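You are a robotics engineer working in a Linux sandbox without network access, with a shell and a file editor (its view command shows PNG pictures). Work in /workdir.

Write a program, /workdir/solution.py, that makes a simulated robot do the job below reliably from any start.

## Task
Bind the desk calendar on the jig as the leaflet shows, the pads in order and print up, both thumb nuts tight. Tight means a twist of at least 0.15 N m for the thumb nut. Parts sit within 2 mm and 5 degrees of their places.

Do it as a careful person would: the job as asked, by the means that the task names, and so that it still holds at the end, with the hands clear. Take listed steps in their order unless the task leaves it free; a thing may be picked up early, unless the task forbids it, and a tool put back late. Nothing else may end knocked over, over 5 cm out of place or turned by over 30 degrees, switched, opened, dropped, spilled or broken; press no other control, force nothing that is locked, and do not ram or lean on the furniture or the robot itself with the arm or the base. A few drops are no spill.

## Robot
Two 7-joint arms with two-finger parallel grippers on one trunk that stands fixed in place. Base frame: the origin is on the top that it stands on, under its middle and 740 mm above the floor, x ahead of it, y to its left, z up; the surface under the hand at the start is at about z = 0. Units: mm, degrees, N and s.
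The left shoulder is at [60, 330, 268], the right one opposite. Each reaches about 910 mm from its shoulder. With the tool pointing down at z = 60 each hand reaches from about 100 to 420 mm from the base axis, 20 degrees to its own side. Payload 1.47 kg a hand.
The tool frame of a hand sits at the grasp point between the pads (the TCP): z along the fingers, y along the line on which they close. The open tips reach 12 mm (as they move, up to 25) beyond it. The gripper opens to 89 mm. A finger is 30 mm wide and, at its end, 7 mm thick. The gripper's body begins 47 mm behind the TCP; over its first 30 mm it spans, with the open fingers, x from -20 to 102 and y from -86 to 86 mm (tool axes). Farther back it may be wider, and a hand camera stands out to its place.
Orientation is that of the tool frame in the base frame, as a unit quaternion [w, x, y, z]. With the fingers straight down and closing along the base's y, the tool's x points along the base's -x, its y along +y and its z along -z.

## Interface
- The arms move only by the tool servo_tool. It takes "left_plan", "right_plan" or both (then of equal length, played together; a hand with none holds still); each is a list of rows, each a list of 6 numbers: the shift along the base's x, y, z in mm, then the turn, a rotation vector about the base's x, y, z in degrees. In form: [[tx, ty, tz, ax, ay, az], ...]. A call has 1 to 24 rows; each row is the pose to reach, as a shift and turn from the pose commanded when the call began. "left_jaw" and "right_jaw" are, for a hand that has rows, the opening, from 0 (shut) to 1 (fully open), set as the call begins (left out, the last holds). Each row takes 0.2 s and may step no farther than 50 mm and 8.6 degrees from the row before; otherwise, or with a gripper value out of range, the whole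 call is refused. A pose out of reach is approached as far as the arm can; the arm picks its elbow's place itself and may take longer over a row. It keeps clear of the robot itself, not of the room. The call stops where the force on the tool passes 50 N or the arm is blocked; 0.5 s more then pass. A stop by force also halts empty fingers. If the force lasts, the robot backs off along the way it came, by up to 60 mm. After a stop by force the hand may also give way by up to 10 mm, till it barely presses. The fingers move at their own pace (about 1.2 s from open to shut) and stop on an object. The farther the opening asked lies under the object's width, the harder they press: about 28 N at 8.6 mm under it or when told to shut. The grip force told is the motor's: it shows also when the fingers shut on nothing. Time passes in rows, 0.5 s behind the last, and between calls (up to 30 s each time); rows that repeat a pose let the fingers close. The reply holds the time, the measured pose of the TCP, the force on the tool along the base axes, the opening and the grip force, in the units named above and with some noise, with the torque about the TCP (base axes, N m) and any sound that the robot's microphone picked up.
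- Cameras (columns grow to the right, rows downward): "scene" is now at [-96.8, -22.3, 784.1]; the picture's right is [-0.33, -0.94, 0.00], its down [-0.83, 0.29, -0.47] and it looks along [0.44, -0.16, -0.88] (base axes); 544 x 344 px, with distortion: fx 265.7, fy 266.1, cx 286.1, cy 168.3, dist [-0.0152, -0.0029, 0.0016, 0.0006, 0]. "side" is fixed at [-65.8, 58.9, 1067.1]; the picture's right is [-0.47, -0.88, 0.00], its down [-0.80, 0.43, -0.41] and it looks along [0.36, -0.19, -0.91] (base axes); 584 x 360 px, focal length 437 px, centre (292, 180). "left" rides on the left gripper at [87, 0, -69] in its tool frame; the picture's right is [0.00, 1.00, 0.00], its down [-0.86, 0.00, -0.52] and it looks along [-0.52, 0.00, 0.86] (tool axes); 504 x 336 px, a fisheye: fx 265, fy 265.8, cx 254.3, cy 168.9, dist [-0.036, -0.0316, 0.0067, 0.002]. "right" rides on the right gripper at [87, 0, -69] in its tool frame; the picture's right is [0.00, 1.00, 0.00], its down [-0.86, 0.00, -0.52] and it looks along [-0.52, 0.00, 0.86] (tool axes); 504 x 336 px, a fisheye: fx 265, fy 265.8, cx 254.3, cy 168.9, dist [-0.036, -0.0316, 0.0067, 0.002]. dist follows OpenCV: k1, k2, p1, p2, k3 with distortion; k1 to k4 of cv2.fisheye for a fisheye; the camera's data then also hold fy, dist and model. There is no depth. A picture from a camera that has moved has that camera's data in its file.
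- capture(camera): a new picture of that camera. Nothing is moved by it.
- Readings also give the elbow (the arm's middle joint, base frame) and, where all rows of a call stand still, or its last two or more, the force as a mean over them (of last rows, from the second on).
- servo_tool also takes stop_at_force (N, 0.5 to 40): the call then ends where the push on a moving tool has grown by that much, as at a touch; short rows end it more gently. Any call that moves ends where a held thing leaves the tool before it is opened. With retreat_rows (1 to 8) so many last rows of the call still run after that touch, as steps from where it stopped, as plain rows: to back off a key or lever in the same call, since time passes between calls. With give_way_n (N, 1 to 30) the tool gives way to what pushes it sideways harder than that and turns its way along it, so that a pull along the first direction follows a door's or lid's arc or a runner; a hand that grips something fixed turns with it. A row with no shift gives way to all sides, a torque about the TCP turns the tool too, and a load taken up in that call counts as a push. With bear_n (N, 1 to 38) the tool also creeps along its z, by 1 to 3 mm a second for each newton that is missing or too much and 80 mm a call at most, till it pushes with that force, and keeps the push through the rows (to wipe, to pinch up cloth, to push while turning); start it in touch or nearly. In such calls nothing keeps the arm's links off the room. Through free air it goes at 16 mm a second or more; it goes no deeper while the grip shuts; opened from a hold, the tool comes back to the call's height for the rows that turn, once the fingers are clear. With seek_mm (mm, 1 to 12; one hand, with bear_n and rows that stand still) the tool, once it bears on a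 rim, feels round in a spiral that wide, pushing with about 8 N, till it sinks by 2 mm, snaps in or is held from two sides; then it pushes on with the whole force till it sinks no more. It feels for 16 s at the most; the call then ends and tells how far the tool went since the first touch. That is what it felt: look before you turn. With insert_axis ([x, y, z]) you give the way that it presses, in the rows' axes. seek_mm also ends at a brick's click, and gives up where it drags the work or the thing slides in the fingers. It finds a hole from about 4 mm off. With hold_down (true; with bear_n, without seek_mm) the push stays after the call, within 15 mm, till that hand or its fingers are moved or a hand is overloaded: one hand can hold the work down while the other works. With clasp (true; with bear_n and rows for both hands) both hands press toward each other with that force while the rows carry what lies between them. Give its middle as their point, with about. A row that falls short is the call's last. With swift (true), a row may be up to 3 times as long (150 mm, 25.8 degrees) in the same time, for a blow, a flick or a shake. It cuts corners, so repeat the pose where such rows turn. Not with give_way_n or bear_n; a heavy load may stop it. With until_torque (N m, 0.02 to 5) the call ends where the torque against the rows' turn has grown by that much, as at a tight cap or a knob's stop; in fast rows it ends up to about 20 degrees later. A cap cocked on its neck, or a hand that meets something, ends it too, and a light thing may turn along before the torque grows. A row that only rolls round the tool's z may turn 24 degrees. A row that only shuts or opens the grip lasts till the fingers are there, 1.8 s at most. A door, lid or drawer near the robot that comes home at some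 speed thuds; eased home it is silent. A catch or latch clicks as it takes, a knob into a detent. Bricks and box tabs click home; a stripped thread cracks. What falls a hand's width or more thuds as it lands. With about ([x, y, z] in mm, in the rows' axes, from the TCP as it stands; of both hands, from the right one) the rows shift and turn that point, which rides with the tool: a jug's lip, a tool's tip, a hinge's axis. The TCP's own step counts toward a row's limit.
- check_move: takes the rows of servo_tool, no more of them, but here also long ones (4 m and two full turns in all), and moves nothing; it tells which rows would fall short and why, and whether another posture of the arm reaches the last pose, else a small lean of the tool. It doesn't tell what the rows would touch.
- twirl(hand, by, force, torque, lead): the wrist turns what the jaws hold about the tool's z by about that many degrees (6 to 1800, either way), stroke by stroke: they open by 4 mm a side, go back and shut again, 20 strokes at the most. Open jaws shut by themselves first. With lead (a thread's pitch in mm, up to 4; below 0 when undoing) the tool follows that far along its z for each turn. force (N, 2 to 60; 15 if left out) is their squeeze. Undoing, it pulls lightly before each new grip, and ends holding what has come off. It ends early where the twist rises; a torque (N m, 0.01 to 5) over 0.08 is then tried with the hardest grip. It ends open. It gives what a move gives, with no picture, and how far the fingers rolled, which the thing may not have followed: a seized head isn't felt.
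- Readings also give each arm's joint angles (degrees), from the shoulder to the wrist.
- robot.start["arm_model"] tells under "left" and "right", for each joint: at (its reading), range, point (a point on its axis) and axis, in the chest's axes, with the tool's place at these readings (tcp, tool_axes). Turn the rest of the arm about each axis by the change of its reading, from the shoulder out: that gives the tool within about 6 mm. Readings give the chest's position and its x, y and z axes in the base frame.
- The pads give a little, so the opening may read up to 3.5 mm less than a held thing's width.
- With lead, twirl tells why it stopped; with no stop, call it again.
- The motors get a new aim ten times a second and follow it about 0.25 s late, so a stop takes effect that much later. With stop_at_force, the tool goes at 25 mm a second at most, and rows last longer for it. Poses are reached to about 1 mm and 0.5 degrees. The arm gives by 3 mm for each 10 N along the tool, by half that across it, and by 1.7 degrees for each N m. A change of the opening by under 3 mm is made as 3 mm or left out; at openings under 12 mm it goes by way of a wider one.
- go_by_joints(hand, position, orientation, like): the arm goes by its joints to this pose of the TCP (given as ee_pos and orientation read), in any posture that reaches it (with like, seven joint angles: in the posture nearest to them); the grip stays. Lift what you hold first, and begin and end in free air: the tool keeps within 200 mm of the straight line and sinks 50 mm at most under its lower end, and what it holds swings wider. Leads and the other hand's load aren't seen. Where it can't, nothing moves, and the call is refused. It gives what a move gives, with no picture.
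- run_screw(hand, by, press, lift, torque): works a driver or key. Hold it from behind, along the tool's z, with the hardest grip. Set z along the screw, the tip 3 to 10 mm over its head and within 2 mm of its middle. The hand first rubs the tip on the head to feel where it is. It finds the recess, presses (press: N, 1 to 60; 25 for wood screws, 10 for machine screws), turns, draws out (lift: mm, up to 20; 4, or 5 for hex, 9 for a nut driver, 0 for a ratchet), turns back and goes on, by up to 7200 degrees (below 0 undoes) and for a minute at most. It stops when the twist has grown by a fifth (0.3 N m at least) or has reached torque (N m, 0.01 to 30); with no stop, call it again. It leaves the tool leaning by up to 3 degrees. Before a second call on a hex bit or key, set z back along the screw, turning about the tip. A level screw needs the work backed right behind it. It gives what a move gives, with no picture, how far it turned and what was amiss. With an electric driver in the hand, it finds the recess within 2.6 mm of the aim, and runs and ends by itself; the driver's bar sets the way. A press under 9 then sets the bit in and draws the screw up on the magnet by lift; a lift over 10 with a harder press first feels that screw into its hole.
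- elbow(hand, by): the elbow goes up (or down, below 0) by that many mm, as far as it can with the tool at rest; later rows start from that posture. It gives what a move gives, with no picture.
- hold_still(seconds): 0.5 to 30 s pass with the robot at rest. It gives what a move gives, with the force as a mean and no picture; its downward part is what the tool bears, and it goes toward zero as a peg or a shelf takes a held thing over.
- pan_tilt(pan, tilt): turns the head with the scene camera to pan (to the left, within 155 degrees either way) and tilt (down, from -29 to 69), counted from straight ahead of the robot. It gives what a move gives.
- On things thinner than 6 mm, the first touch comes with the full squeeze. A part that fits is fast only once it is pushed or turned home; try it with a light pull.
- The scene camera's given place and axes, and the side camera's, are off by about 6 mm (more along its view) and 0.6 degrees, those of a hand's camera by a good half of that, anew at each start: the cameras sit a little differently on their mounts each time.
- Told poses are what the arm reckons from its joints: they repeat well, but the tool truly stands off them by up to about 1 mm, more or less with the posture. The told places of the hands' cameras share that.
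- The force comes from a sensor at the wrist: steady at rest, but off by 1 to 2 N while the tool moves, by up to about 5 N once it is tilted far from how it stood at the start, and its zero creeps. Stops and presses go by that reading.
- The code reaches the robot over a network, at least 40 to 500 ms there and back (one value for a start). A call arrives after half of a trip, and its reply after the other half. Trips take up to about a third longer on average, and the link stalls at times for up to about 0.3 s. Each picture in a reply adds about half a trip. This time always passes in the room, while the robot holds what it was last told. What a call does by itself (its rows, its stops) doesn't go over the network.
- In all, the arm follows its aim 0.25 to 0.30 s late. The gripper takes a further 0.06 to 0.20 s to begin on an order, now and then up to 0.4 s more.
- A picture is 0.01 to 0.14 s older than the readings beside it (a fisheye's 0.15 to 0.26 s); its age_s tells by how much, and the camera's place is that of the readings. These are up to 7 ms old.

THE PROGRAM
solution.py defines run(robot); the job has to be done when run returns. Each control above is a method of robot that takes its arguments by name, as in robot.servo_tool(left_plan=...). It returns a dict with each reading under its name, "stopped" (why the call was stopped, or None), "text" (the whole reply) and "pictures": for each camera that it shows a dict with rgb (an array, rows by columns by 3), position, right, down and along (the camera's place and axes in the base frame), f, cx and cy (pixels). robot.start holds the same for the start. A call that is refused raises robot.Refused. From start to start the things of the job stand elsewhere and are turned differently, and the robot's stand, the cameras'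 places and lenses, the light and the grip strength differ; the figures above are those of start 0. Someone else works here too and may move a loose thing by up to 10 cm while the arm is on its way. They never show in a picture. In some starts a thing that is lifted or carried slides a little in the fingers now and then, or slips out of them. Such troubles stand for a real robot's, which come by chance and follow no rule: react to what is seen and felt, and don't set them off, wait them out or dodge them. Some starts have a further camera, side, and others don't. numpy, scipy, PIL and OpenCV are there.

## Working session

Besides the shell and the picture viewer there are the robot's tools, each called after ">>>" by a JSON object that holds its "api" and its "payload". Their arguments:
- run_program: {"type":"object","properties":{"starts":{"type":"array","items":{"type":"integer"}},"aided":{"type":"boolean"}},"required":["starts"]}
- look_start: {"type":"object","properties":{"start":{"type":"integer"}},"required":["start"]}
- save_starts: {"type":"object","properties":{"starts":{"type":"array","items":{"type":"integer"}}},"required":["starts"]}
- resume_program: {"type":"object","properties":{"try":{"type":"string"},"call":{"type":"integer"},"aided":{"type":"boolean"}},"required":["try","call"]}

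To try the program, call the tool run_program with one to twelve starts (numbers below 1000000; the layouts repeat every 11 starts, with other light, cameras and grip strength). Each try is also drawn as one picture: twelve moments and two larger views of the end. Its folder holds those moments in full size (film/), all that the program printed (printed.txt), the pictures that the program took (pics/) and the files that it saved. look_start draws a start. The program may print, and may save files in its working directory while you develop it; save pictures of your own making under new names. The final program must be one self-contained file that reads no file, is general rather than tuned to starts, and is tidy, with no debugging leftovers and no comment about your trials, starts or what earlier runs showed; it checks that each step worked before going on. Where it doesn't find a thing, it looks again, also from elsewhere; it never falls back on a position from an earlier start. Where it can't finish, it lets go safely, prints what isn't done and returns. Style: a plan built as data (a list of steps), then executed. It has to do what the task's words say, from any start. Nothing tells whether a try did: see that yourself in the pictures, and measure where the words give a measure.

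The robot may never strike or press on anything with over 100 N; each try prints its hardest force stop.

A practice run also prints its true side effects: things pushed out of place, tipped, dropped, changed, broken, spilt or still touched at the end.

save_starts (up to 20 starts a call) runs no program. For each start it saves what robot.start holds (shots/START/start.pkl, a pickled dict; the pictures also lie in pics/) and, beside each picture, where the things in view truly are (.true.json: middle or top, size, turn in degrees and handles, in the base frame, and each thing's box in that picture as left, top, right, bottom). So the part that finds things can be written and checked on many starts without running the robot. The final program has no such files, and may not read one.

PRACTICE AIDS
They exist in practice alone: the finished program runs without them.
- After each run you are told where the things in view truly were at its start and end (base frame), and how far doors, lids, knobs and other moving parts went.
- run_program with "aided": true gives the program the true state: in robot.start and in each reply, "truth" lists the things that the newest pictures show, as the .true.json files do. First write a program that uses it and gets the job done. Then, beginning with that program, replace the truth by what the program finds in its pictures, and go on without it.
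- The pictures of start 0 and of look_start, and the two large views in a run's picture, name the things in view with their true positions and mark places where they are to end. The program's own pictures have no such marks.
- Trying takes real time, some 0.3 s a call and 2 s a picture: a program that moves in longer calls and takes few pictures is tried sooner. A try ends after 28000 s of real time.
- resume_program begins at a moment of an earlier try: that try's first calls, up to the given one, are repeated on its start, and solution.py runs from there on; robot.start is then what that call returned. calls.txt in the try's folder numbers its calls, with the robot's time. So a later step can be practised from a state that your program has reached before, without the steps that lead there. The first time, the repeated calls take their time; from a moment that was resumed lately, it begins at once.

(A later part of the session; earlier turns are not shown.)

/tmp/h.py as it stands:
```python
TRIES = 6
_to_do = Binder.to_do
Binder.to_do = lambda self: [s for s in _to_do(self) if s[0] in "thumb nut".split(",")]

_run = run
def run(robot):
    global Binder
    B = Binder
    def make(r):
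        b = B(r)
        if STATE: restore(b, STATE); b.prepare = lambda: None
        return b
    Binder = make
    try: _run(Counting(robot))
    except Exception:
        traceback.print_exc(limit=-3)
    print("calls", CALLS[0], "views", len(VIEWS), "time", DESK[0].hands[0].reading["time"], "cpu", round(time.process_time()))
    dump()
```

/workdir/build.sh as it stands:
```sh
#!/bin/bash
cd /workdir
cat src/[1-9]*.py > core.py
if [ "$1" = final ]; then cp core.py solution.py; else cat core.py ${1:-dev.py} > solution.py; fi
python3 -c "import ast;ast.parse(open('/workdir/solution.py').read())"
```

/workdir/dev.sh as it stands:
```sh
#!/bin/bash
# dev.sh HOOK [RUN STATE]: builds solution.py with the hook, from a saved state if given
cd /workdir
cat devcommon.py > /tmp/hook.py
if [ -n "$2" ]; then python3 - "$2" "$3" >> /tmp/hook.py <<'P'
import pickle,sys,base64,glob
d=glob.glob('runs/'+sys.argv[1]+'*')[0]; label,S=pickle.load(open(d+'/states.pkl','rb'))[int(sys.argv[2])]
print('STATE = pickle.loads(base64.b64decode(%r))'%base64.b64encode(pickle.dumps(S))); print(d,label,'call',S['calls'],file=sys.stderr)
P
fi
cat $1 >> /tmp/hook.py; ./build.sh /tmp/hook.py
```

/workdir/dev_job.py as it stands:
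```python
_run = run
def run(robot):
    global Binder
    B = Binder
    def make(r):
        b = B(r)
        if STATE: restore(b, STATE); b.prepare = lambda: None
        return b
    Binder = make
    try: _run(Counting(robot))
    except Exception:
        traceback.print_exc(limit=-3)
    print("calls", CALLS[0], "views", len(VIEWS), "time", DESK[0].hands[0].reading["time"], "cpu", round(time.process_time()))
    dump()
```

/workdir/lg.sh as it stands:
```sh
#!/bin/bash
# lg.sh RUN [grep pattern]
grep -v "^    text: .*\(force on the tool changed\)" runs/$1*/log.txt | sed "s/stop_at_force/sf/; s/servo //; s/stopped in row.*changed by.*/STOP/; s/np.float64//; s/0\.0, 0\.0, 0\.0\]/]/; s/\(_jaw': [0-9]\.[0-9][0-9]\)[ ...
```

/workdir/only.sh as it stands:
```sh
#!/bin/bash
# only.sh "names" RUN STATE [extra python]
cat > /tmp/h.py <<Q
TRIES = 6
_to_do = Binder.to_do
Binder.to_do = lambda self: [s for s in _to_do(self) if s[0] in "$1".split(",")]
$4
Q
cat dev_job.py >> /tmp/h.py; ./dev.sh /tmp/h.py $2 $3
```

>>> {"api": "resume_program", "payload": {"try": "032_start132", "call": 276, "aided": true}}

```text
start 132: the program ran to its end; ended at 565 s after 56 calls; force stops 0; side effects: none; picture: runs/037_start132/film.png
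truly, at the start (base frame, mm): back board middle [345.0, -456.0, 19.0], turned -83.0 degrees; orange pad middle [241.0, 215.0, 20.0], turned -91.0 degrees; yellow pad middle [437.0, -444.0, 20.0], turned -83.0 degrees; pink pad middle [427.0, 212.0, 20.0], turned -91.0 degrees; blue pad middle [252.0, -467.0, 20.0], turned -83.0 degrees; green cover middle [334.0, 214.0, 19.0], turned -91.0 degrees; walnut header bar middle [205.0, -90.0, 5.0], turned -87.0 degrees; binding post middle [384.0, -262.0, 25.0], turned -76.0 degrees; binding post middle [393.0, -104.0, 25.0], turned 145.0 degrees; thumb nut middle [114.0, -30.0, 7.0], turned 180.0 degrees; thumb nut middle [275.0, 21.0, 7.0], turned -56.0 degrees; leaflet middle [591.0, -110.0, 133.0], turned -90.0 degrees; pad board middle [345.0, -456.0, 9.0], turned -83.0 degrees; pad board middle [334.0, 214.0, 9.0], turned -91.0 degrees; pocket notebook middle [597.0, -580.0, 6.0], turned -86.0 degrees
truly, at the end (base frame, mm): back board middle [282.0, -175.0, 31.0], turned -90.0 degrees; orange pad middle [282.0, -175.0, 36.0], turned -90.0 degrees; yellow pad middle [282.0, -175.0, 42.0], turned -90.0 degrees; pink pad middle [282.0, -176.0, 48.0], turned -90.0 degrees; blue pad middle [282.0, -176.0, 54.0], turned -90.0 degrees; green cover middle [281.0, -176.0, 58.0], turned -90.0 degrees; walnut header bar middle [205.0, -90.0, 5.0], turned -87.0 degrees; binding post middle [300.0, -220.0, 51.0], turned -90.0 degrees; binding post middle [300.0, -130.0, 51.0], turned 90.0 degrees; thumb nut middle [114.0, -30.0, 7.0], turned 180.0 degrees; thumb nut middle [275.0, 21.0, 7.0], turned -56.0 degrees; pad board middle [334.0, 214.0, 9.0], turned -91.0 degrees; pad board middle [345.0, -456.0, 9.0],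 turned -83.0 degrees; twine ball middle [627.0, 390.0, 37.0], turned -86.0 degrees; pocket notebook middle [597.0, -580.0, 6.0], turned -86.0 degrees
Setback: the fingers did not close on the green cover.
Setback: the green cover does not lie as it was last seen.
The calendar is bound.
calls 332 views 10 time 564.7 cpu 20
```

```bash
cd /workdir && ./only.sh "thumb nut" 032_start129 22
```

```text
runs/032_start129 ('bind', 'thumb nut', 0) call 408
```

>>> {"api": "resume_program", "payload": {"try": "032_start129", "call": 408, "aided": true}}

```text
start 129: the program ran to its end; ended at 1230 s after 151 calls; force stops 0; side effects: none; picture: runs/038_start129/film.png
truly, at the start (base frame, mm): back board middle [315.0, -391.0, 19.0], turned -92.0 degrees; orange pad middle [334.0, 231.0, 20.0], turned -84.0 degrees; yellow pad middle [408.0, -394.0, 20.0], turned -92.0 degrees; pink pad middle [519.0, 252.0, 20.0], turned -84.0 degrees; blue pad middle [222.0, -388.0, 20.0], turned -92.0 degrees; green cover middle [427.0, 242.0, 19.0], turned -84.0 degrees; walnut header bar middle [493.0, -171.0, 5.0], turned -110.0 degrees; binding post middle [160.0, -8.0, 25.0], turned -121.0 degrees; binding post middle [476.0, 27.0, 25.0], turned 29.0 degrees; thumb nut middle [398.0, -236.0, 7.0], turned -135.0 degrees; thumb nut middle [248.0, -234.0, 7.0], turned -11.0 degrees; leaflet middle [644.0, -90.0, 133.0], turned -90.0 degrees; pad board middle [315.0, -391.0, 9.0], turned -92.0 degrees; pocket notebook middle [647.0, -580.0, 6.0], turned -86.0 degrees; pad board middle [427.0, 242.0, 9.0], turned -84.0 degrees
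truly, at the end (base frame, mm): back board middle [332.0, -175.0, 31.0], turned -90.0 degrees; orange pad middle [332.0, -175.0, 36.0], turned -90.0 degrees; yellow pad middle [332.0, -175.0, 42.0], turned 90.0 degrees; pink pad middle [332.0, -175.0, 48.0], turned -90.0 degrees; blue pad middle [332.0, -175.0, 54.0], turned -90.0 degrees; green cover middle [332.0, -175.0, 58.0], turned -90.0 degrees; walnut header bar middle [350.0, -175.0, 64.0], turned -90.0 degrees; binding post middle [350.0, -220.0, 51.0], turned 177.0 degrees; thumb nut middle [350.0, -220.0, 75.0], turned -169.0 degrees; thumb nut middle [350.0, -130.0, 75.0], turned 109.0 degrees; pad board middle [427.0, 242.0, 9.0], turned -84.0 degrees; pad board middle [315.0, -391.0, 9.0], turned -92.0 degrees; twine ball middle [677.0, 390.0, 37.0], turned -86.0 degrees; pocket notebook middle [647.0, -580.0, 6.0], turned -86.0 degrees
The calendar is bound.
calls 559 views 24 time 1229.5 cpu 13
```

```bash
cd /workdir && ls runs | tail -5 && ./dev.sh dev_job.py && grep -c "" solution.py && grep -n "^TRIES" solution.py && awk 'length>120{print FILENAME": "FNR": "length}' src/*.py
```

```text
034_start129
035_start133
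036_start134
037_start132
038_start129
2210
78:TRIES = 14
src/4_find.py: 313: 121
src/4_find.py: 323: 122
src/4_find.py: 441: 121
src/5_hand.py: 138: 121
src/7a_grips.py: 213: 125
src/7a_grips.py: 215: 124
src/7b_look.py: 173: 121
src/7b_look.py: 264: 121
src/8_job.py: 74: 123
```

>>> {"api": "run_program", "payload": {"starts": [135,136,137,138,139,140,141,142,143,144,145,146], "aided": false}}

```text
start 135: the program ran to its end; ended at 1120 s after 407 calls; force stops 0; side effects: none; picture: runs/039_start135/film.png
truly, at the start (base frame, mm): back board middle [274.0, -367.0, 19.0], turned -96.0 degrees; orange pad middle [214.0, 265.0, 20.0], turned -71.0 degrees; yellow pad middle [366.0, -377.0, 20.0], turned -96.0 degrees; pink pad middle [390.0, 326.0, 20.0], turned -71.0 degrees; blue pad middle [181.0, -356.0, 20.0], turned -96.0 degrees; green cover middle [302.0, 296.0, 19.0], turned -71.0 degrees; walnut header bar middle [310.0, 41.0, 5.0], turned 17.0 degrees; binding post middle [314.0, -203.0, 25.0], turned -112.0 degrees; binding post middle [351.0, -219.0, 25.0], turned 144.0 degrees; thumb nut middle [167.0, -57.0, 7.0], turned 129.0 degrees; thumb nut middle [295.0, -121.0, 7.0], turned 90.0 degrees; leaflet middle [541.0, -60.0, 133.0], turned -90.0 degrees; pad board middle [274.0, -367.0, 9.0], turned -96.0 degrees; pocket notebook middle [547.0, -530.0, 6.0], turned -86.0 degrees; pad board middle [302.0, 296.0, 9.0], turned -71.0 degrees
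truly, at the end (base frame, mm): back board middle [232.0, -125.0, 31.0], turned -90.0 degrees; orange pad middle [232.0, -124.0, 36.0], turned -90.0 degrees; yellow pad middle [232.0, -125.0, 42.0], turned -90.0 degrees; pink pad middle [232.0, -125.0, 48.0], turned -90.0 degrees; blue pad middle [232.0, -125.0, 54.0], turned -90.0 degrees; green cover middle [232.0, -125.0, 58.0], turned -90.0 degrees; walnut header bar middle [250.0, -125.0, 64.0], turned 90.0 degrees; binding post middle [250.0, -80.0, 51.0], turned 177.0 degrees; binding post middle [250.0, -170.0, 51.0], turned 87.0 degrees; thumb nut middle [250.0, -170.0, 75.0], turned 6.0 degrees; thumb nut middle [250.0, -80.0, 75.0], turned 176.0 degrees; pad board middle [302.0, 296.0, 9.0], turned -71.0 degrees; pad board middle [274.0, -367.0, 9.0], turned -96.0 degrees; twine ball middle [577.0, 440.0, 37.0], turned -86.0 degrees; pocket notebook middle [547.0, -530.0, 6.0], turned -86.0 degrees
Setback: the blue pad is no longer where it was.
Setback: the right hand did not get through (out of reach).
The calendar is bound.
calls 407 views 81 time 1120.4 cpu 327

start 136: the program ran to its end; ended at 1030 s after 406 calls; force stops 0; side effects: none; picture: runs/039_start136/film.png
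truly, at the start (base frame, mm): back board middle [298.0, -391.0, 19.0], turned -94.0 degrees; orange pad middle [347.0, 245.0, 20.0], turned -91.0 degrees; yellow pad middle [391.0, -397.0, 20.0], turned -94.0 degrees; pink pad middle [533.0, 240.0, 20.0], turned -91.0 degrees; blue pad middle [205.0, -385.0, 20.0], turned -94.0 degrees; green cover middle [440.0, 243.0, 19.0], turned -91.0 degrees; walnut header bar middle [181.0, -8.0, 5.0], turned 124.0 degrees; binding post middle [543.0, -396.0, 25.0], turned -10.0 degrees; binding post middle [175.0, -166.0, 25.0], turned 111.0 degrees; thumb nut middle [361.0, -1.0, 7.0], turned -62.0 degrees; thumb nut middle [240.0, -261.0, 7.0], turned -103.0 degrees; leaflet middle [595.0, -114.0, 133.0], turned -91.0 degrees; pad board middle [298.0, -391.0, 9.0], turned -94.0 degrees; pocket notebook middle [597.0, -580.0, 6.0], turned -86.0 degrees; pad board middle [440.0, 243.0, 9.0], turned -91.0 degrees
truly, at the end (base frame, mm): back board middle [282.0, -175.0, 31.0], turned -90.0 degrees; orange pad middle [282.0, -175.0, 36.0], turned -89.0 degrees; yellow pad middle [282.0, -175.0, 42.0], turned -90.0 degrees; pink pad middle [282.0, -176.0, 48.0], turned -89.0 degrees; blue pad middle [282.0, -175.0, 54.0], turned -90.0 degrees; green cover middle [282.0, -175.0, 58.0], turned -90.0 degrees; walnut header bar middle [300.0, -175.0, 64.0], turned 90.0 degrees; binding post middle [300.0, -220.0, 51.0], turned -3.0 degrees; thumb nut middle [300.0, -130.0, 75.0], turned -148.0 degrees; thumb nut middle [300.0, -220.0, 75.0], turned 98.0 degrees; pad board middle [440.0, 243.0, 9.0], turned -91.0 degrees; pad board middle [298.0, -391.0, 9.0], turned -94.0 degrees; twine ball middle [627.0, 390.0, 37.0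], turned -86.0 degrees; pocket notebook middle [597.0, -580.0, 6.0], turned -86.0 degrees
The calendar is bound.
calls 406 views 78 time 1029.5 cpu 142

start 137: the program ran to its end; ended at 8842 s after 1958 calls; force stops 0; side effects: none; picture: runs/039_start137/film.png
truly, at the start (base frame, mm): back board middle [354.0, -452.0, 19.0], turned -88.0 degrees; orange pad middle [177.0, 249.0, 20.0], turned -90.0 degrees; yellow pad middle [447.0, -449.0, 20.0], turned -88.0 degrees; pink pad middle [363.0, 248.0, 20.0], turned -90.0 degrees; blue pad middle [261.0, -455.0, 20.0], turned -88.0 degrees; green cover middle [270.0, 248.0, 19.0], turned -90.0 degrees; walnut header bar middle [194.0, -22.0, 5.0], turned 163.0 degrees; binding post middle [410.0, -180.0, 25.0], turned -81.0 degrees; binding post middle [244.0, 102.0, 25.0], turned -127.0 degrees; thumb nut middle [195.0, -193.0, 7.0], turned 7.0 degrees; thumb nut middle [329.0, -141.0, 7.0], turned -128.0 degrees; leaflet middle [583.0, -125.0, 133.0], turned -88.0 degrees; pad board middle [354.0, -452.0, 9.0], turned -88.0 degrees; pocket notebook middle [597.0, -580.0, 6.0], turned -86.0 degrees; scented candle middle [610.0, 267.0, 600.0], turned -80.0 degrees
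truly, at the end (base frame, mm): back board middle [332.0, -215.0, 25.0], turned -86.0 degrees; orange pad middle [177.0, 249.0, 20.0], turned -90.0 degrees; yellow pad middle [447.0, -449.0, 20.0], turned -88.0 degrees; pink pad middle [363.0, 248.0, 20.0], turned -90.0 degrees; blue pad middle [261.0, -455.0, 20.0], turned -88.0 degrees; green cover middle [270.0, 248.0, 19.0], turned -90.0 degrees; walnut header bar middle [194.0, -22.0, 5.0], turned 163.0 degrees; binding post middle [300.0, -130.0, 51.0], turned -90.0 degrees; binding post middle [300.0, -220.0, 51.0], turned 180.0 degrees; thumb nut middle [195.0, -193.0, 7.0], turned 7.0 degrees; thumb nut middle [332.0, -141.0, 7.0], turned -130.0 degrees; pad board middle [354.0, -452.0, 9.0], turned -88.0 degrees; pad board middle [270.0, 248.0, 9.0], turned -90.0 degrees; twine ball middle [627.0, 390.0, 37.0], turned -86.0 degrees; pocket notebook middle [597.0, -580.0, 6.0], turned -86.0 degrees; scented candle middle [610.0, 267.0, 600.0], turned -80.0 degrees
Setback: the back board slipped out of the fingers.
Setback: not found: back board.
Setback: not found: back board.
Setback: not found: back board.
Setback: not found: back board.
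Setback: not found: back board.
Setback: not found: back board.
Setback: not found: back board.
Setback: not found: back board.
Setback: not found: back board.
Setback: not found: back board.
Setback: not found: back board.
Setback: not found: back board.
Setback: not found: back board.
Giving up: a step failed 14 times.
Not yet bound: back board, orange pad, yellow pad, pink pad, blue pad, green cover, header bar, thumb nut, thumb nut.
calls 1958 views 440 time 8841.7 cpu 5455

start 138: the program ran to its end; ended at 943 s after 386 calls; force stops 0; side effects: none; picture: runs/039_start138/film.png
truly, at the start (base frame, mm): back board middle [311.0, -436.0, 19.0], turned -88.0 degrees; orange pad middle [196.0, 239.0, 20.0], turned -80.0 degrees; yellow pad middle [404.0, -433.0, 20.0], turned -88.0 degrees; pink pad middle [379.0, 270.0, 20.0], turned -80.0 degrees; blue pad middle [218.0, -438.0, 20.0], turned -88.0 degrees; green cover middle [287.0, 255.0, 19.0], turned -80.0 degrees; walnut header bar middle [435.0, -178.0, 5.0], turned 111.0 degrees; binding post middle [229.0, -295.0, 25.0], turned -163.0 degrees; binding post middle [189.0, -110.0, 25.0], turned -138.0 degrees; thumb nut middle [348.0, 22.0, 7.0], turned -12.0 degrees; thumb nut middle [562.0, -446.0, 7.0], turned -111.0 degrees; leaflet middle [632.0, -73.0, 133.0], turned -86.0 degrees; pad board middle [311.0, -436.0, 9.0], turned -88.0 degrees; pad board middle [287.0, 255.0, 9.0], turned -80.0 degrees
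truly, at the end (base frame, mm): back board middle [331.0, -174.0, 31.0], turned -90.0 degrees; orange pad middle [332.0, -175.0, 36.0], turned -90.0 degrees; yellow pad middle [332.0, -175.0, 42.0], turned -90.0 degrees; pink pad middle [332.0, -175.0, 48.0], turned -90.0 degrees; blue pad middle [332.0, -175.0, 54.0], turned -90.0 degrees; green cover middle [332.0, -175.0, 58.0], turned -90.0 degrees; walnut header bar middle [350.0, -175.0, 64.0], turned 90.0 degrees; binding post middle [350.0, -220.0, 51.0], turned 176.0 degrees; binding post middle [350.0, -130.0, 51.0], turned 176.0 degrees; thumb nut middle [350.0, -130.0, 75.0], turned -95.0 degrees; thumb nut middle [350.0, -220.0, 75.0], turned 41.0 degrees; pad board middle [287.0, 255.0, 9.0], turned -80.0 degrees; pad board middle [311.0, -436.0, 9.0], turned -88.0 degrees; twine ball middle [677.0, 390.0, 37.0], turned -86.0 degrees; pocket notebook middle [647.0, -580.0, 6.0], turned -86.0 degrees; leaflet middle [632.0, -73.0, 133.0], turned -86.0 degrees
Setback: the yellow pad does not lie as it was last seen.
Setback: the thumb nut does not lie as it was last seen.
The calendar is bound.
calls 386 views 79 time 942.8 cpu 113

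start 139: the program ran to its end; ended at 1174 s after 423 calls; force stops 0; side effects: none; picture: runs/039_start139/film.png
truly, at the start (base frame, mm): back board middle [366.0, -445.0, 19.0], turned -100.0 degrees; orange pad middle [195.0, 167.0, 20.0], turned -72.0 degrees; yellow pad middle [457.0, -461.0, 20.0], turned -100.0 degrees; pink pad middle [371.0, 226.0, 20.0], turned -72.0 degrees; blue pad middle [274.0, -429.0, 20.0], turned -100.0 degrees; green cover middle [283.0, 197.0, 19.0], turned -72.0 degrees; walnut header bar middle [449.0, -124.0, 5.0], turned 167.0 degrees; binding post middle [402.0, -46.0, 25.0], turned -165.0 degrees; binding post middle [494.0, 27.0, 25.0], turned 47.0 degrees; thumb nut middle [198.0, -220.0, 7.0], turned 13.0 degrees; thumb nut middle [451.0, -210.0, 7.0], turned -12.0 degrees; leaflet middle [641.0, -110.0, 133.0], turned -90.0 degrees; pad board middle [366.0, -445.0, 9.0], turned -100.0 degrees; pocket notebook middle [647.0, -580.0, 6.0], turned -86.0 degrees; pad board middle [283.0, 197.0, 9.0], turned -72.0 degrees
truly, at the end (base frame, mm): back board middle [332.0, -175.0, 31.0], turned -90.0 degrees; orange pad middle [333.0, -175.0, 36.0], turned -90.0 degrees; yellow pad middle [332.0, -175.0, 42.0], turned -90.0 degrees; pink pad middle [332.0, -175.0, 48.0], turned -90.0 degrees; blue pad middle [332.0, -175.0, 54.0], turned -90.0 degrees; green cover middle [332.0, -175.0, 58.0], turned -90.0 degrees; walnut header bar middle [350.0, -175.0, 64.0], turned -90.0 degrees; binding post middle [350.0, -130.0, 51.0], turned 177.0 degrees; binding post middle [350.0, -220.0, 51.0], turned -4.0 degrees; thumb nut middle [350.0, -220.0, 75.0], turned 25.0 degrees; thumb nut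 middle [350.0, -130.0, 75.0], turned -93.0 degrees; pad board middle [366.0, -445.0, 9.0], turned -100.0 degrees; pad board middle [283.0, 197.0, 9.0], turned -72.0 degrees; pocket notebook middle [647.0, -580.0, 6.0], turned -86.0 degrees
Setback: the yellow pad slipped out of the fingers.
Setback: the blue pad does not lie as it was last seen.
Setback: the thumb nut does not lie as it was last seen.
Setback: the thumb nut slipped out of the fingers.
The calendar is bound.
calls 423 views 90 time 1174.4 cpu 223

start 140: the program ran to its end; ended at 972 s after 426 calls; force stops 0; side effects: none; picture: runs/039_start140/film.png
truly, at the start (base frame, mm): back board middle [315.0, -391.0, 19.0], turned -92.0 degrees; orange pad middle [334.0, 231.0, 20.0], turned -84.0 degrees; yellow pad middle [408.0, -394.0, 20.0], turned -92.0 degrees; pink pad middle [519.0, 252.0, 20.0], turned -84.0 degrees; blue pad middle [222.0, -388.0, 20.0], turned -92.0 degrees; green cover middle [427.0, 242.0, 19.0], turned -84.0 degrees; walnut header bar middle [493.0, -171.0, 5.0], turned -110.0 degrees; binding post middle [160.0, -8.0, 25.0], turned -121.0 degrees; binding post middle [476.0, 27.0, 25.0], turned 29.0 degrees; thumb nut middle [398.0, -236.0, 7.0], turned -135.0 degrees; thumb nut middle [248.0, -234.0, 7.0], turned -11.0 degrees; leaflet middle [644.0, -90.0, 133.0], turned -90.0 degrees; pad board middle [315.0, -391.0, 9.0], turned -92.0 degrees; pad board middle [427.0, 242.0, 9.0], turned -84.0 degrees; scented candle middle [657.0, -178.0, 600.0], turned -84.0 degrees; pocket notebook middle [647.0, -580.0, 6.0], turned -86.0 degrees
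truly, at the end (base frame, mm): back board middle [332.0, -175.0, 31.0], turned -89.0 degrees; orange pad middle [332.0, -174.0, 36.0], turned -90.0 degrees; yellow pad middle [332.0, -175.0, 42.0], turned -90.0 degrees; pink pad middle [332.0, -175.0, 48.0], turned -90.0 degrees; blue pad middle [332.0, -175.0, 54.0], turned -90.0 degrees; green cover middle [332.0, -174.0, 58.0], turned -90.0 degrees; walnut header bar middle [350.0, -175.0, 64.0], turned -90.0 degrees; binding post middle [350.0, -220.0, 51.0], turned 86.0 degrees; binding post middle [350.0, -130.0, 51.0], turned -3.0 degrees; thumb nut middle [350.0, -130.0, 75.0], turned -20.0 degrees; thumb nut middle [350.0, -220.0, 75.0], turned 109.0 degrees; pad board middle [427.0, 242.0, 9.0], turned -84.0 degrees; pad board middle [315.0, -391.0, 9.0], turned -92.0 degrees; twine ball middle [677.0, 390.0, 37.0], turned -86.0 degrees; pocket notebook middle [647.0, -580.0, 6.0], turned -86.0 degrees
The calendar is bound.
calls 426 views 78 time 971.8 cpu 124

start 141: the program ran to its end; ended at 1089 s after 386 calls; force stops 0; side effects: none; picture: runs/039_start141/film.png
truly, at the start (base frame, mm): back board middle [350.0, -415.0, 19.0], turned -75.0 degrees; orange pad middle [274.0, 256.0, 20.0], turned -97.0 degrees; yellow pad middle [440.0, -392.0, 20.0], turned -75.0 degrees; pink pad middle [459.0, 234.0, 20.0], turned -97.0 degrees; blue pad middle [260.0, -439.0, 20.0], turned -75.0 degrees; green cover middle [366.0, 245.0, 19.0], turned -97.0 degrees; walnut header bar middle [429.0, 41.0, 5.0], turned -108.0 degrees; binding post middle [390.0, -116.0, 25.0], turned -26.0 degrees; binding post middle [215.0, -156.0, 25.0], turned 14.0 degrees; thumb nut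 middle [211.0, -8.0, 7.0], turned 167.0 degrees; thumb nut middle [542.0, -307.0, 7.0], turned 145.0 degrees; pad board middle [350.0, -415.0, 9.0], turned -75.0 degrees; leaflet middle [630.0, -18.0, 133.0], turned -89.0 degrees; scented candle middle [657.0, -60.0, 600.0], turned -81.0 degrees; pocket notebook middle [647.0, -580.0, 6.0], turned -86.0 degrees; pad board middle [366.0, 245.0, 9.0], turned -97.0 degrees
truly, at the end (base frame, mm): back board middle [331.0, -175.0, 31.0], turned -90.0 degrees; orange pad middle [331.0, -176.0, 36.0], turned -89.0 degrees; yellow pad middle [331.0, -175.0, 42.0], turned -90.0 degrees; pink pad middle [331.0, -176.0, 48.0], turned -89.0 degrees; blue pad middle [332.0, -175.0, 54.0], turned -89.0 degrees; green cover middle [308.0, -175.0, 58.0], turned -92.0 degrees; walnut header bar middle [350.0, -175.0, 61.0], turned -89.0 degrees; binding post middle [350.0, -220.0, 51.0], turned -3.0 degrees; thumb nut middle [349.0, -130.0, 75.0], turned -168.0 degrees; thumb nut middle [350.0, -220.0, 72.0], turned 73.0 degrees; pad board middle [366.0, 245.0, 9.0], turned -97.0 degrees; pad board middle [350.0, -415.0, 9.0], turned -75.0 degrees; twine ball middle [677.0, 390.0, 37.0], turned -86.0 degrees; leaflet middle [630.0, -18.0, 133.0], turned -89.0 degrees; pocket notebook middle [647.0, -580.0, 6.0], turned -86.0 degrees
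Setback: the green cover slipped out of the fingers.
Setback: the header bar is not seen in its place.
The calendar is bound.
calls 386 views 77 time 1088.9 cpu 112

start 142: the program ran to its end; ended at 982 s after 386 calls; force stops 0; side effects: none; picture: runs/039_start142/film.png
truly, at the start (base frame, mm): back board middle [320.0, -457.0, 19.0], turned -63.0 degrees; orange pad middle [257.0, 217.0, 20.0], turned -89.0 degrees; yellow pad middle [403.0, -415.0, 20.0], turned -63.0 degrees; pink pad middle [443.0, 222.0, 20.0], turned -89.0 degrees; blue pad middle [237.0, -498.0, 20.0], turned -63.0 degrees; green cover middle [350.0, 220.0, 19.0], turned -89.0 degrees; walnut header bar middle [230.0, -134.0, 5.0], turned 87.0 degrees; binding post middle [224.0, -3.0, 25.0], turned 116.0 degrees; binding post middle [597.0, 142.0, 25.0], turned 133.0 degrees; thumb nut middle [483.0, 7.0, 7.0], turned 18.0 degrees; thumb nut middle [470.0, -284.0, 7.0], turned 162.0 degrees; leaflet middle [641.0, -110.0, 133.0], turned -90.0 degrees; pad board middle [320.0, -457.0, 9.0], turned -63.0 degrees; scented candle middle [657.0, -60.0, 600.0], turned -81.0 degrees; scented candle middle [658.0, 52.0, 600.0], turned -99.0 degrees; scented candle middle [657.0, -178.0, 600.0], turned -84.0 degrees
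truly, at the end (base frame, mm): back board middle [332.0, -175.0, 31.0], turned -90.0 degrees; orange pad middle [332.0, -175.0, 36.0], turned -90.0 degrees; yellow pad middle [332.0, -175.0, 42.0], turned -90.0 degrees; pink pad middle [332.0, -175.0, 48.0], turned -90.0 degrees; blue pad middle [332.0, -175.0, 54.0], turned -90.0 degrees; green cover middle [332.0, -175.0, 58.0], turned -90.0 degrees; walnut header bar middle [350.0, -175.0, 64.0], turned 90.0 degrees; binding post middle [350.0, -220.0, 51.0], turned 86.0 degrees; thumb nut middle [350.0, -130.0, 75.0], turned -83.0 degrees; thumb nut middle [350.0, -220.0, 75.0], turned 103.0 degrees; pad board middle [320.0, -457.0, 9.0], turned -63.0 degrees; pad board middle [350.0, 220.0, 9.0], turned -89.0 degrees; twine ball middle [677.0, 390.0, 37.0], turned -86.0 degrees; pocket notebook middle [647.0, -580.0, 6.0], turned -86.0 degrees
The calendar is bound.
calls 386 views 78 time 981.5 cpu 130

start 143: the program ran to its end; ended at 866 s after 354 calls; force stops 0; side effects: none; picture: runs/039_start143/film.png
truly, at the start (base frame, mm): back board middle [345.0, -456.0, 19.0], turned -83.0 degrees; orange pad middle [241.0, 215.0, 20.0], turned -91.0 degrees; yellow pad middle [437.0, -444.0, 20.0], turned -83.0 degrees; pink pad middle [427.0, 212.0, 20.0], turned -91.0 degrees; blue pad middle [252.0, -467.0, 20.0], turned -83.0 degrees; green cover middle [334.0, 214.0, 19.0], turned -91.0 degrees; walnut header bar middle [205.0, -90.0, 5.0], turned -87.0 degrees; binding post middle [384.0, -262.0, 25.0], turned -76.0 degrees; binding post middle [393.0, -104.0, 25.0], turned 145.0 degrees; thumb nut middle [114.0, -30.0, 7.0], turned 180.0 degrees; thumb nut middle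 [275.0, 21.0, 7.0], turned -56.0 degrees; leaflet middle [591.0, -110.0, 133.0], turned -90.0 degrees; pad board middle [345.0, -456.0, 9.0], turned -83.0 degrees; scented candle middle [607.0, -60.0, 600.0], turned -81.0 degrees; scented candle middle [608.0, 52.0, 600.0], turned -99.0 degrees; pocket notebook middle [597.0, -580.0, 6.0], turned -86.0 degrees
truly, at the end (base frame, mm): back board middle [283.0, -175.0, 31.0], turned -90.0 degrees; orange pad middle [282.0, -175.0, 36.0], turned -90.0 degrees; yellow pad middle [282.0, -175.0, 42.0], turned -90.0 degrees; pink pad middle [282.0, -175.0, 48.0], turned -90.0 degrees; blue pad middle [282.0, -175.0, 54.0], turned -90.0 degrees; green cover middle [282.0, -175.0, 58.0], turned -90.0 degrees; walnut header bar middle [300.0, -175.0, 64.0], turned -90.0 degrees; binding post middle [300.0, -220.0, 51.0], turned -93.0 degrees; binding post middle [300.0, -130.0, 51.0], turned 86.0 degrees; thumb nut middle [300.0, -220.0, 75.0], turned -68.0 degrees; thumb nut middle [300.0, -130.0, 75.0], turned -141.0 degrees; pad board middle [334.0, 214.0, 9.0], turned -91.0 degrees; pad board middle [345.0, -456.0, 9.0], turned -83.0 degrees; twine ball middle [627.0, 390.0, 37.0], turned -86.0 degrees; pocket notebook middle [597.0, -580.0, 6.0], turned -86.0 degrees; scented candle middle [610.0, 267.0, 600.0], turned -80.0 degrees
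Setback: the yellow pad does not lie as it was last seen.
Setback: the green cover slipped out of the fingers.
The calendar is bound.
calls 354 views 77 time 866.3 cpu 147

start 144: the program ran to its end; ended at 1014 s after 395 calls; force stops 0; side effects: none; picture: runs/039_start144/film.png
truly, at the start (base frame, mm): back board middle [329.0, -464.0, 19.0], turned -104.0 degrees; orange pad middle [241.0, 255.0, 20.0], turned -99.0 degrees; yellow pad middle [419.0, -486.0, 20.0], turned -104.0 degrees; pink pad middle [425.0, 225.0, 20.0], turned -99.0 degrees; blue pad middle [238.0, -442.0, 20.0], turned -104.0 degrees; green cover middle [333.0, 240.0, 19.0], turned -99.0 degrees; walnut header bar middle [354.0, -1.0, 5.0], turned -113.0 degrees; binding post middle [346.0, -188.0, 25.0], turned 123.0 degrees; binding post middle [199.0, -21.0, 25.0], turned 57.0 degrees; thumb nut middle [149.0, -281.0, 7.0], turned 55.0 degrees; thumb nut middle [401.0, -283.0, 7.0], turned -42.0 degrees; leaflet middle [573.0, -106.0, 133.0], turned -88.0 degrees; pad board middle [329.0, -464.0, 9.0], turned -104.0 degrees; pocket notebook middle [597.0, -580.0, 6.0], turned -86.0 degrees; pad board middle [333.0, 240.0, 9.0], turned -99.0 degrees
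truly, at the end (base frame, mm): back board middle [282.0, -175.0, 31.0], turned -90.0 degrees; orange pad middle [282.0, -175.0, 36.0], turned -90.0 degrees; yellow pad middle [282.0, -175.0, 42.0], turned -90.0 degrees; pink pad middle [282.0, -175.0, 48.0], turned -90.0 degrees; blue pad middle [282.0, -175.0, 54.0], turned -90.0 degrees; green cover middle [282.0, -175.0, 58.0], turned -90.0 degrees; walnut header bar middle [300.0, -175.0, 64.0], turned -90.0 degrees; binding post middle [300.0, -130.0, 51.0], turned 87.0 degrees; binding post middle [300.0, -220.0, 51.0], turned -3.0 degrees; thumb nut middle [300.0, -220.0, 75.0], turned 34.0 degrees; thumb nut middle [300.0, -130.0, 75.0], turned -81.0 degrees; pad board middle [333.0, 240.0, 9.0], turned -99.0 degrees; pad board middle [329.0, -464.0, 9.0], turned -104.0 degrees; twine ball middle [627.0, 390.0, 37.0], turned -86.0 degrees; pocket notebook middle [597.0, -580.0, 6.0], turned -86.0 degrees; leaflet middle [573.0, -106.0, 133.0], turned -88.0 degrees
The calendar is bound.
calls 395 views 79 time 1013.5 cpu 181

start 145: the program ran to its end; ended at 1205 s after 502 calls; force stops 0; side effects: none; picture: runs/039_start145/film.png
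truly, at the start (base frame, mm): back board middle [334.0, -465.0, 19.0], turned -92.0 degrees; orange pad middle [283.0, 225.0, 20.0], turned -86.0 degrees; yellow pad middle [427.0, -468.0, 20.0], turned -92.0 degrees; pink pad middle [469.0, 238.0, 20.0], turned -86.0 degrees; blue pad middle [241.0, -461.0, 20.0], turned -92.0 degrees; green cover middle [376.0, 231.0, 19.0], turned -86.0 degrees; walnut header bar middle [359.0, -304.0, 5.0], turned -166.0 degrees; binding post middle [323.0, -157.0, 25.0], turned -25.0 degrees; binding post middle [315.0, -49.0, 25.0], turned -147.0 degrees; thumb nut middle [406.0, 25.0, 7.0], turned -109.0 degrees; thumb nut middle [209.0, -195.0, 7.0], turned 102.0 degrees; leaflet middle [589.0, -154.0, 133.0], turned -90.0 degrees; pad board middle [334.0, -465.0, 9.0], turned -92.0 degrees; pocket notebook middle [597.0, -580.0, 6.0], turned -86.0 degrees; pad board middle [376.0, 231.0, 9.0], turned -86.0 degrees
truly, at the end (base frame, mm): back board middle [283.0, -175.0, 31.0], turned -90.0 degrees; orange pad middle [282.0, -175.0, 36.0], turned -90.0 degrees; yellow pad middle [283.0, -175.0, 42.0], turned -90.0 degrees; pink pad middle [282.0, -175.0, 48.0], turned -90.0 degrees; blue pad middle [282.0, -175.0, 54.0], turned -90.0 degrees; green cover middle [282.0, -175.0, 58.0], turned -90.0 degrees; walnut header bar middle [300.0, -175.0, 64.0], turned 90.0 degrees; binding post middle [300.0, -130.0, 51.0], turned -4.0 degrees; binding post middle [300.0, -220.0, 51.0], turned 177.0 degrees; thumb nut middle [300.0, -220.0, 75.0], turned 139.0 degrees; thumb nut middle [300.0, -130.0, 75.0], turned 51.0 degrees; pad board middle [376.0, 231.0, 9.0], turned -86.0 degrees; pad board middle [334.0, -465.0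, 9.0], turned -92.0 degrees; twine ball middle [627.0, 390.0, 37.0], turned -86.0 degrees; pocket notebook middle [597.0, -580.0, 6.0], turned -86.0 degrees
Setback: the post does not go into its pocket.
Setback: the thumb nut slipped out of the fingers.
The calendar is bound.
calls 502 views 83 time 1204.5 cpu 146

start 146: the program ran to its end; ended at 4807 s after 3436 calls; force stops 0; side effects: none; picture: runs/039_start146/film.png
truly, at the start (base frame, mm): back board middle [274.0, -367.0, 19.0], turned -96.0 degrees; orange pad middle [214.0, 265.0, 20.0], turned -71.0 degrees; yellow pad middle [366.0, -377.0, 20.0], turned -96.0 degrees; pink pad middle [390.0, 326.0, 20.0], turned -71.0 degrees; blue pad middle [181.0, -356.0, 20.0], turned -96.0 degrees; green cover middle [302.0, 296.0, 19.0], turned -71.0 degrees; walnut header bar middle [310.0, 41.0, 5.0], turned 17.0 degrees; binding post middle [314.0, -203.0, 25.0], turned -112.0 degrees; binding post middle [351.0, -219.0, 25.0], turned 144.0 degrees; thumb nut middle [167.0, -57.0, 7.0], turned 129.0 degrees; thumb nut middle [295.0, -121.0, 7.0], turned 90.0 degrees; leaflet middle [541.0, -60.0, 133.0], turned -90.0 degrees; pocket notebook middle [547.0, -530.0, 6.0], turned -86.0 degrees; pad board middle [274.0, -367.0, 9.0], turned -96.0 degrees; scented candle middle [557.0, -10.0, 600.0], turned -81.0 degrees; scented candle middle [558.0, 102.0, 600.0], turned -99.0 degrees
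truly, at the end (base frame, mm): back board middle [274.0, -367.0, 19.0], turned -96.0 degrees; orange pad middle [214.0, 265.0, 20.0], turned -71.0 degrees; yellow pad middle [366.0, -377.0, 20.0], turned -96.0 degrees; pink pad middle [390.0, 326.0, 20.0], turned -71.0 degrees; blue pad middle [181.0, -356.0, 20.0], turned -96.0 degrees; green cover middle [302.0, 296.0, 19.0], turned -71.0 degrees; walnut header bar middle [310.0, 41.0, 5.0], turned 17.0 degrees; binding post middle [337.0, -223.0, 5.0], turned -129.0 degrees; binding post middle [327.0, -199.0, 5.0], turned -38.0 degrees; thumb nut middle [167.0, -57.0, 7.0], turned 129.0 degrees; thumb nut middle [295.0, -121.0, 7.0], turned 90.0 degrees; pad board middle [274.0, -367.0, 9.0], turned -96.0 degrees; pocket notebook middle [547.0, -530.0, 6.0], turned -86.0 degrees; leaflet middle [541.0, -60.0, 133.0], turned -90.0 degrees
Setback: the binding post slipped out of the fingers.
Setback: not found: binding post.
Setback: not found: binding post.
Setback: not found: binding post.
Setback: not found: binding post.
Setback: not found: binding post.
Setback: the binding post is no longer where it was.
Setback: not found: binding post.
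Setback: not found: binding post.
Setback: not found: binding post.
Setback: not found: binding post.
Setback: not found: binding post.
Setback: not found: binding post.
Setback: not found: binding post.
Giving up: a step failed 14 times.
Setback: the left hand did not get through (out of reach).
Setback: the left hand did not get through (out of reach).
Setback: the left hand did not get through (out of reach).
Setback: the left hand did not get through (out of reach).
Setback: the left hand did not get through (out of reach).
Setback: the left hand did not get through (out of reach).
Setback: the left hand did not get through (out of reach).
Setback: the left hand did not get through (out of reach).
Setback: the left hand did not get through (out of reach).
Setback: the left hand did not get through (out of reach).
Setback: the left hand did not get through (out of reach).
Setback: the left hand did not get through (out of reach).
Setback: the left hand did not get through (out of reach).
Setback: the left hand did not get through (out of reach).
The arms are not parked: a step failed 14 times.
Not yet bound: binding post, binding post, back board, orange pad, yellow pad, pink pad, blue pad, green cover, header bar, thumb nut, thumb nut.
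calls 3436 views 254 time 4807.1 cpu 1007
```

```bash
cd /workdir && cat vw.py && ./lg.sh 039_start141 "." 170 | grep -n -A32 "green cover slipped" | head -90
```

```text
from t1 import *
import glob,sys
from fitdev import show
def load(run):
    D=pickle.load(open(glob.glob(f'runs/{run}*/views.pkl')[0],'rb')); out=[]
    for n,w in enumerate(D['views']):
        p=w['picture']; side=min(w['hands'],key=lambda h:np.linalg.norm(h[1][:3,3]-p['position']))
        v=View(p,w['balls'],w['leaflet'],D['mounts'][side[0]] if p.get('model')=='fisheye' else np.zeros(6)); v.rgb=p['rgb']; v.side=side[0]; v.hand=side; v.n=n; v.jig=D['jigs'][side[0]]; v.fits=w['fits']; v.parts=w['parts']; out.append(v)
    return out
def paint(v,fits,k=2,box=None,col=(0,255,255)):
    im=cv2.resize(v.rgb,None,fx=k,fy=k,interpolation=cv2.INTER_CUBIC)
    for name,pose in fits:
        for u in v.project(carry(pose,outline(v,name,pose)[0])): cv2.circle(im,tuple(np.round((u+.5)*k-.5).astype(int).tolist()),0 if k<3 else 1,col,-1)
    if box: im=im[int(box[1]*k):int(box[3]*k),int(box[0]*k):int(box[2]*k)].copy()
    cv2.putText(im,str(v.n),(3,16),0,.6,(255,255,255),2); return im
if __name__=='__main__':
    V=load(sys.argv[1]); k=float(sys.argv[2]); box=[int(a) for a in sys.argv[3].split(',')] if sys.argv[3]!='-' else None
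    show([paint(V[int(n)],V[int(n)].fits,k,box) for n in sys.argv[4:]],1560)
353:!!! TROUBLE the green cover slipped out of the fingers
354-254 469s l (6, [0.0, 0.0, 39.8, ])  -> (330.9 -174.3 150.2 | -0.1 -0.1 89.8) F [0.0, -0.1, -0.1] M [0.02, 0.01, 0.02] o 45.2 
355-===== 15 ('advance', 'green cover', None) call 254 cpu 98 wall 1070
356-255 471s go_by l   -> (336.2 -174.8 220.2 | 0.2 0.2 90.1) F [0.0, 0.0, -0.3] M [-0.01, 0.01, 0.02] o 45.2 
357-256 hold_still {'seconds': 0.5} view 58
358-257 475s l (7, [0.0, 0.0, 0.0, ]) {'left_jaw': 1.0} -> (336.1 -174.8 220.2 | 0.2 0.2 90.1) F [0.0, -0.1, -0.3] M [0.01, 0.01, 0.02] o 88.8 
359-258 capture {'camera': 'left'} view 58
360-259 479s go_by l   -> (335.7 -175.0 139.8 | -0.1 0.0 -135.0) F [0.0, -0.1, -0.3] M [0.01, 0.01, 0.02] o 88.8 
361-260 hold_still {'seconds': 0.5} view 59
362-261 capture {'camera': 'left'} view 59
363-    fit in_seat green cover (330.9 -176.1 57.7 | -0.2 0.6 0.4) d [-0.98 -1.07  0.68 -0.18  0.56  0.54] shown 1.00 sup 0.86 open 0.12 miss 0.54
364-===== 16 ('advance', 'header bar', None) call 261 cpu 99 wall 1090
365-    choose header bar (428.3 42.0 -0.1 | 0.0 0.0 -17.5) ('left', (0.7), '(428.3 42.0 27.5 | 0.0 -0.0 72.5)', [-45.0, -28.0, 0.0, 143.0, 0.0, 65.0, -0.0])
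366-262 482s l (2, [0.0, 0.0, 9.9, ])  -> (335.7 -174.7 150.3 | -0.1 0.0 -135.1) F [0.1, 0.0, -0.4] M [-0.02, 0.01, 0.02] o 88.8 
367-263 486s go_by l   -> (428.5 41.5 150.2 | -0.1 -0.2 72.5) F [-0.1, 0.1, -0.5] M [-0.02, -0.01, 0.02] o 88.8 
368-264 hold_still {'seconds': 0.5} view 60
369-265 capture {'camera': 'left'} view 60
370-    seen header bar (428.8 40.3 0.0 | 0.0 0.0 -17.5) grain 0.88 sup 0.94
371-266 491s l (6, [0.3, -1.2, -87.4, -0.1, 0.2, -0.0]) {'left_jaw': 0.37} -> (428.7 41.0 62.7 | 0.3 0.2 72.5) F [-0.3, 0.1, -0.3] M [-0.01, -0.04, 0.02] o 33.2 
372-267 capture {'camera': 'left'} view 61
373-    fit locate header bar (429.0 40.9 -0.1 | -0.1 -0.0 -17.6) d [ 0.18  0.63 -0.12 -0.14  0.02 -0.09] shown 1.00 sup 0.76 open 0.75 miss 0.54
374-    seen header bar (429.0 40.9 -0.1 | -0.1 -0.0 -17.6) grain 0.59 sup 0.76
375-268 495s l (3, [0.3, -0.0, -10.2, -0.0, -0.3, -0.1])  -> (428.9 40.8 52.7 | -0.3 0.2 72.4) F [-0.1, -0.1, -0.4] M [0.0, -0.01, 0.03] o 33.2 
376-269 497s l (8, [0.1, 0.2, -25.2, 0.1, 0.2, -0.0]) {'sf': 6.0} -> (429.3 41.2 27.4 | 0.2 0.3 72.5) F [-0.1, 0.1, -0.3] M [-0.02, -0.01, 0.02] o 33.2 
377-270 500s l (6, [0.0, 0.0, 0.0, ]) {'left_jaw': 0.10} -> (429.2 41.1 27.5 | 0.2 0.3 72.5) F [-0.2, 0.0, -0.2] M [-0.02, -0.01, 0.02] o 18.0 
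378-271 502s l (6, [0.0, 0.0, 25.0, ])  -> (428.8 41.5 52.0 | 0.2 0.3 72.5) F [-0.1, 0.3, -0.9] M [-0.04, -0.01, 0.02] o 18.0 
379-272 capture {'camera': 'left'} view 62
380-    fit inspect header bar (428.6 41.4 24.5 | 0.1 -0.1 -17.0) d [ 0.02  0.13  0.11  0.22 -0.14  0.65] shown 0.68 sup 0.95 open 0.91 miss 0.30
381-273 503s l (2, [0.0, 0.0, 8.0, ])  -> (429.4 41.1 60.2 | 0.2 0.3 72.5) F [-0.3, 0.0, -0.6] M [-0.01, -0.04, 0.02] o 18.0 
382-274 506s l (12, [-79.9, -215.6, 59.8, -0.1, 0.1, 17.2])  -> (349.4 -174.8 120.1 | 0.2 0.2 89.4) F [0.0, 0.2, -0.6] M [-0.03, 0.01, 0.03] o 18.0 
383-===== 17 ('thread',) call 274 cpu 103 wall 1135
384-275 508s l (2, [0.1, 0.3, -4.6, -0.2, 0.1, 0.4])  -> (349.4 -174.2 115.2 | 0.2 0.2 89.8) F [-0.1, 0.1, -0.6] M [-0.02, -0.02, 0.02] o 18.0 
385-276 capture {'camera': 'left'} view 63
```

```bash
cd /workdir && python3 vw.py 039_start141 1.5 - 58 59 64 65; ./lg.sh 039_start141 "." 170 | sed -n 385,412p
```

```text
276 capture {'camera': 'left'} view 63
    fit inspect header bar (349.3 -174.6 87.9 | -0.1 -0.1 0.3) d [ 0.06 -0.32  0.2  -0.34 -0.   -0.07] shown 0.65 sup 0.96 open 1.00 miss 0.28
277 509s l (2, [0.0, -0.2, -6.9, 0.1, 0.1, -0.0])  -> (349.4 -174.6 108.6 | 0.1 0.2 89.8) F [0.0, 0.0, -0.5] M [-0.01, 0.0, 0.03] o 18.0 
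278 510s l (2, [0.0, 0.2, 0.0, 0.2, 0.2, -0.0])  -> (349.4 -174.5 108.3 | 0.6 0.1 89.8) F [-0.1, 0.1, -0.6] M [-0.01, 0.0, 0.03] o 18.0 
279 512s l (11, [0.0, 0.1, -18.0, 0.0, -0.3, -0.0]) {'sf': 7.0} -> (350.0 -175.0 105.8 | 0.6 0.1 89.8) F [-0.1, 0.3, 0.4] M [-0.07, -0.03, 0.04] o 18.0 STOP
280 513s l (2, [0.0, 0.0, 2.0, ])  -> (348.7 -174.7 108.3 | 0.6 0.1 89.8) F [-0.2, -0.1, -0.1] M [-0.04, 0.0, 0.02] o 18.0 
281 514s l (2, [0.4, 0.7, 0.0, 0.0, -0.3, 0.1])  -> (350.3 -173.7 108.2 | 0.6 0.1 89.8) F [-0.3, -0.1, -0.2] M [-0.06, -0.01, 0.03] o 18.0 
282 516s l (2, [-1.2, -0.3, 0.0, 0.0, -0.3, 0.1])  -> (348.9 -174.2 108.3 | 0.0 -0.2 89.9) F [0.0, 0.3, 0.0] M [-0.07, -0.02, 0.03] o 18.0 
283 518s l (11, [0.2, 0.2, -18.0, -0.2, 0.3, 0.1]) {'sf': 7.0} -> (348.7 -174.4 106.1 | -0.1 0.2 89.9) F [-0.1, -0.1, 0.3] M [0.04, -0.01, 0.03] o 18.0 STOP
284 519s l (2, [0.0, 0.0, 2.0, ])  -> (348.7 -173.9 108.1 | -0.1 0.2 90.0) F [-0.1, 0.0, -0.7] M [0.0, -0.02, 0.02] o 18.0 
285 520s l (2, [0.8, -1.2, 0.0, 0.2, 0.4, 0.1])  -> (349.1 -175.2 107.7 | 0.4 0.1 90.0) F [-0.3, 0.0, -0.6] M [-0.01, -0.04, 0.02] o 18.0 
286 521s l (2, [0.4, 0.1, 0.0, 0.0, -0.1, 0.1])  -> (349.2 -175.2 107.8 | 0.4 0.1 90.0) F [-0.2, 0.0, -0.6] M [-0.01, -0.03, 0.02] o 18.0 
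287 524s l (10, [0.3, 0.1, -17.5, 0.0, -0.1, 0.1]) {'sf': 7.0} -> (350.1 -174.7 90.0 | 0.4 0.1 90.0) F [-0.1, -0.1, -0.5] M [0.03, 0.0, 0.03] o 18.0 
288 526s l (5, [0.0, 0.0, 0.0, ]) {'left_jaw': 0.37} -> (350.1 -174.8 90.2 | 0.4 0.1 90.5) F [-0.3, -0.2, -0.4] M [0.03, -0.03, 0.03] o 33.2 
289 528s l (6, [0.0, 0.0, 45.0, ])  -> (350.1 -174.6 135.7 | 0.4 0.1 90.5) F [-0.1, 0.0, -0.4] M [-0.01, -0.01, 0.03] o 33.2 
290 capture {'camera': 'left'} view 64
    fit in_seat header bar (350.1 -174.1 56.3 | 1.1 1.0 0.3) d [ 0.81  0.58 -3.67  1.1   0.98  0.04] shown 1.00 sup 0.75 open 0.67 miss 0.61
!!! TROUBLE the header bar is not seen in its place
===== 18 ('advance', 'header bar', None) call 290 cpu 103 wall 1205
291 530s l (2, [0.0, 0.0, 14.3, ])  -> (350.4 -175.4 149.9 | 0.4 0.1 90.5) F [-0.2, 0.0, -0.4] M [0.0, -0.02, 0.02] o 33.2 
292 531s go_by l   -> (335.4 -175.5 220.2 | -0.0 0.2 89.9) F [-0.3, 0.1, 0.1] M [-0.01, -0.03, 0.02] o 33.2 
293 hold_still {'seconds': 0.5} view 65
294 535s l (8, [0.0, 0.0, 0.0, ]) {'left_jaw': 1.0} -> (335.9 -175.2 220.4 | 0.0 0.2 90.0) F [-0.2, -0.1, -0.4] M [0.0, -0.03, 0.03] o 88.4 
295 capture {'camera': 'left'} view 65
296 539s go_by l   -> (336.2 -175.7 139.8 | -0.2 -0.2 -135.1) F [-0.1, 0.0, -0.2] M [-0.01, 0.0, 0.03] o 88.4 
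297 hold_still {'seconds': 0.5} view 66
298 capture {'camera': 'left'} view 66
    fit in_seat header bar (349.0 -176.7 62.6 | -2.2 4.2 0.1) d [-0.92 -1.68  2.59 -2.15  4.21  0.25] shown 1.00 sup 0.95 open 0.64 miss 0.36
```

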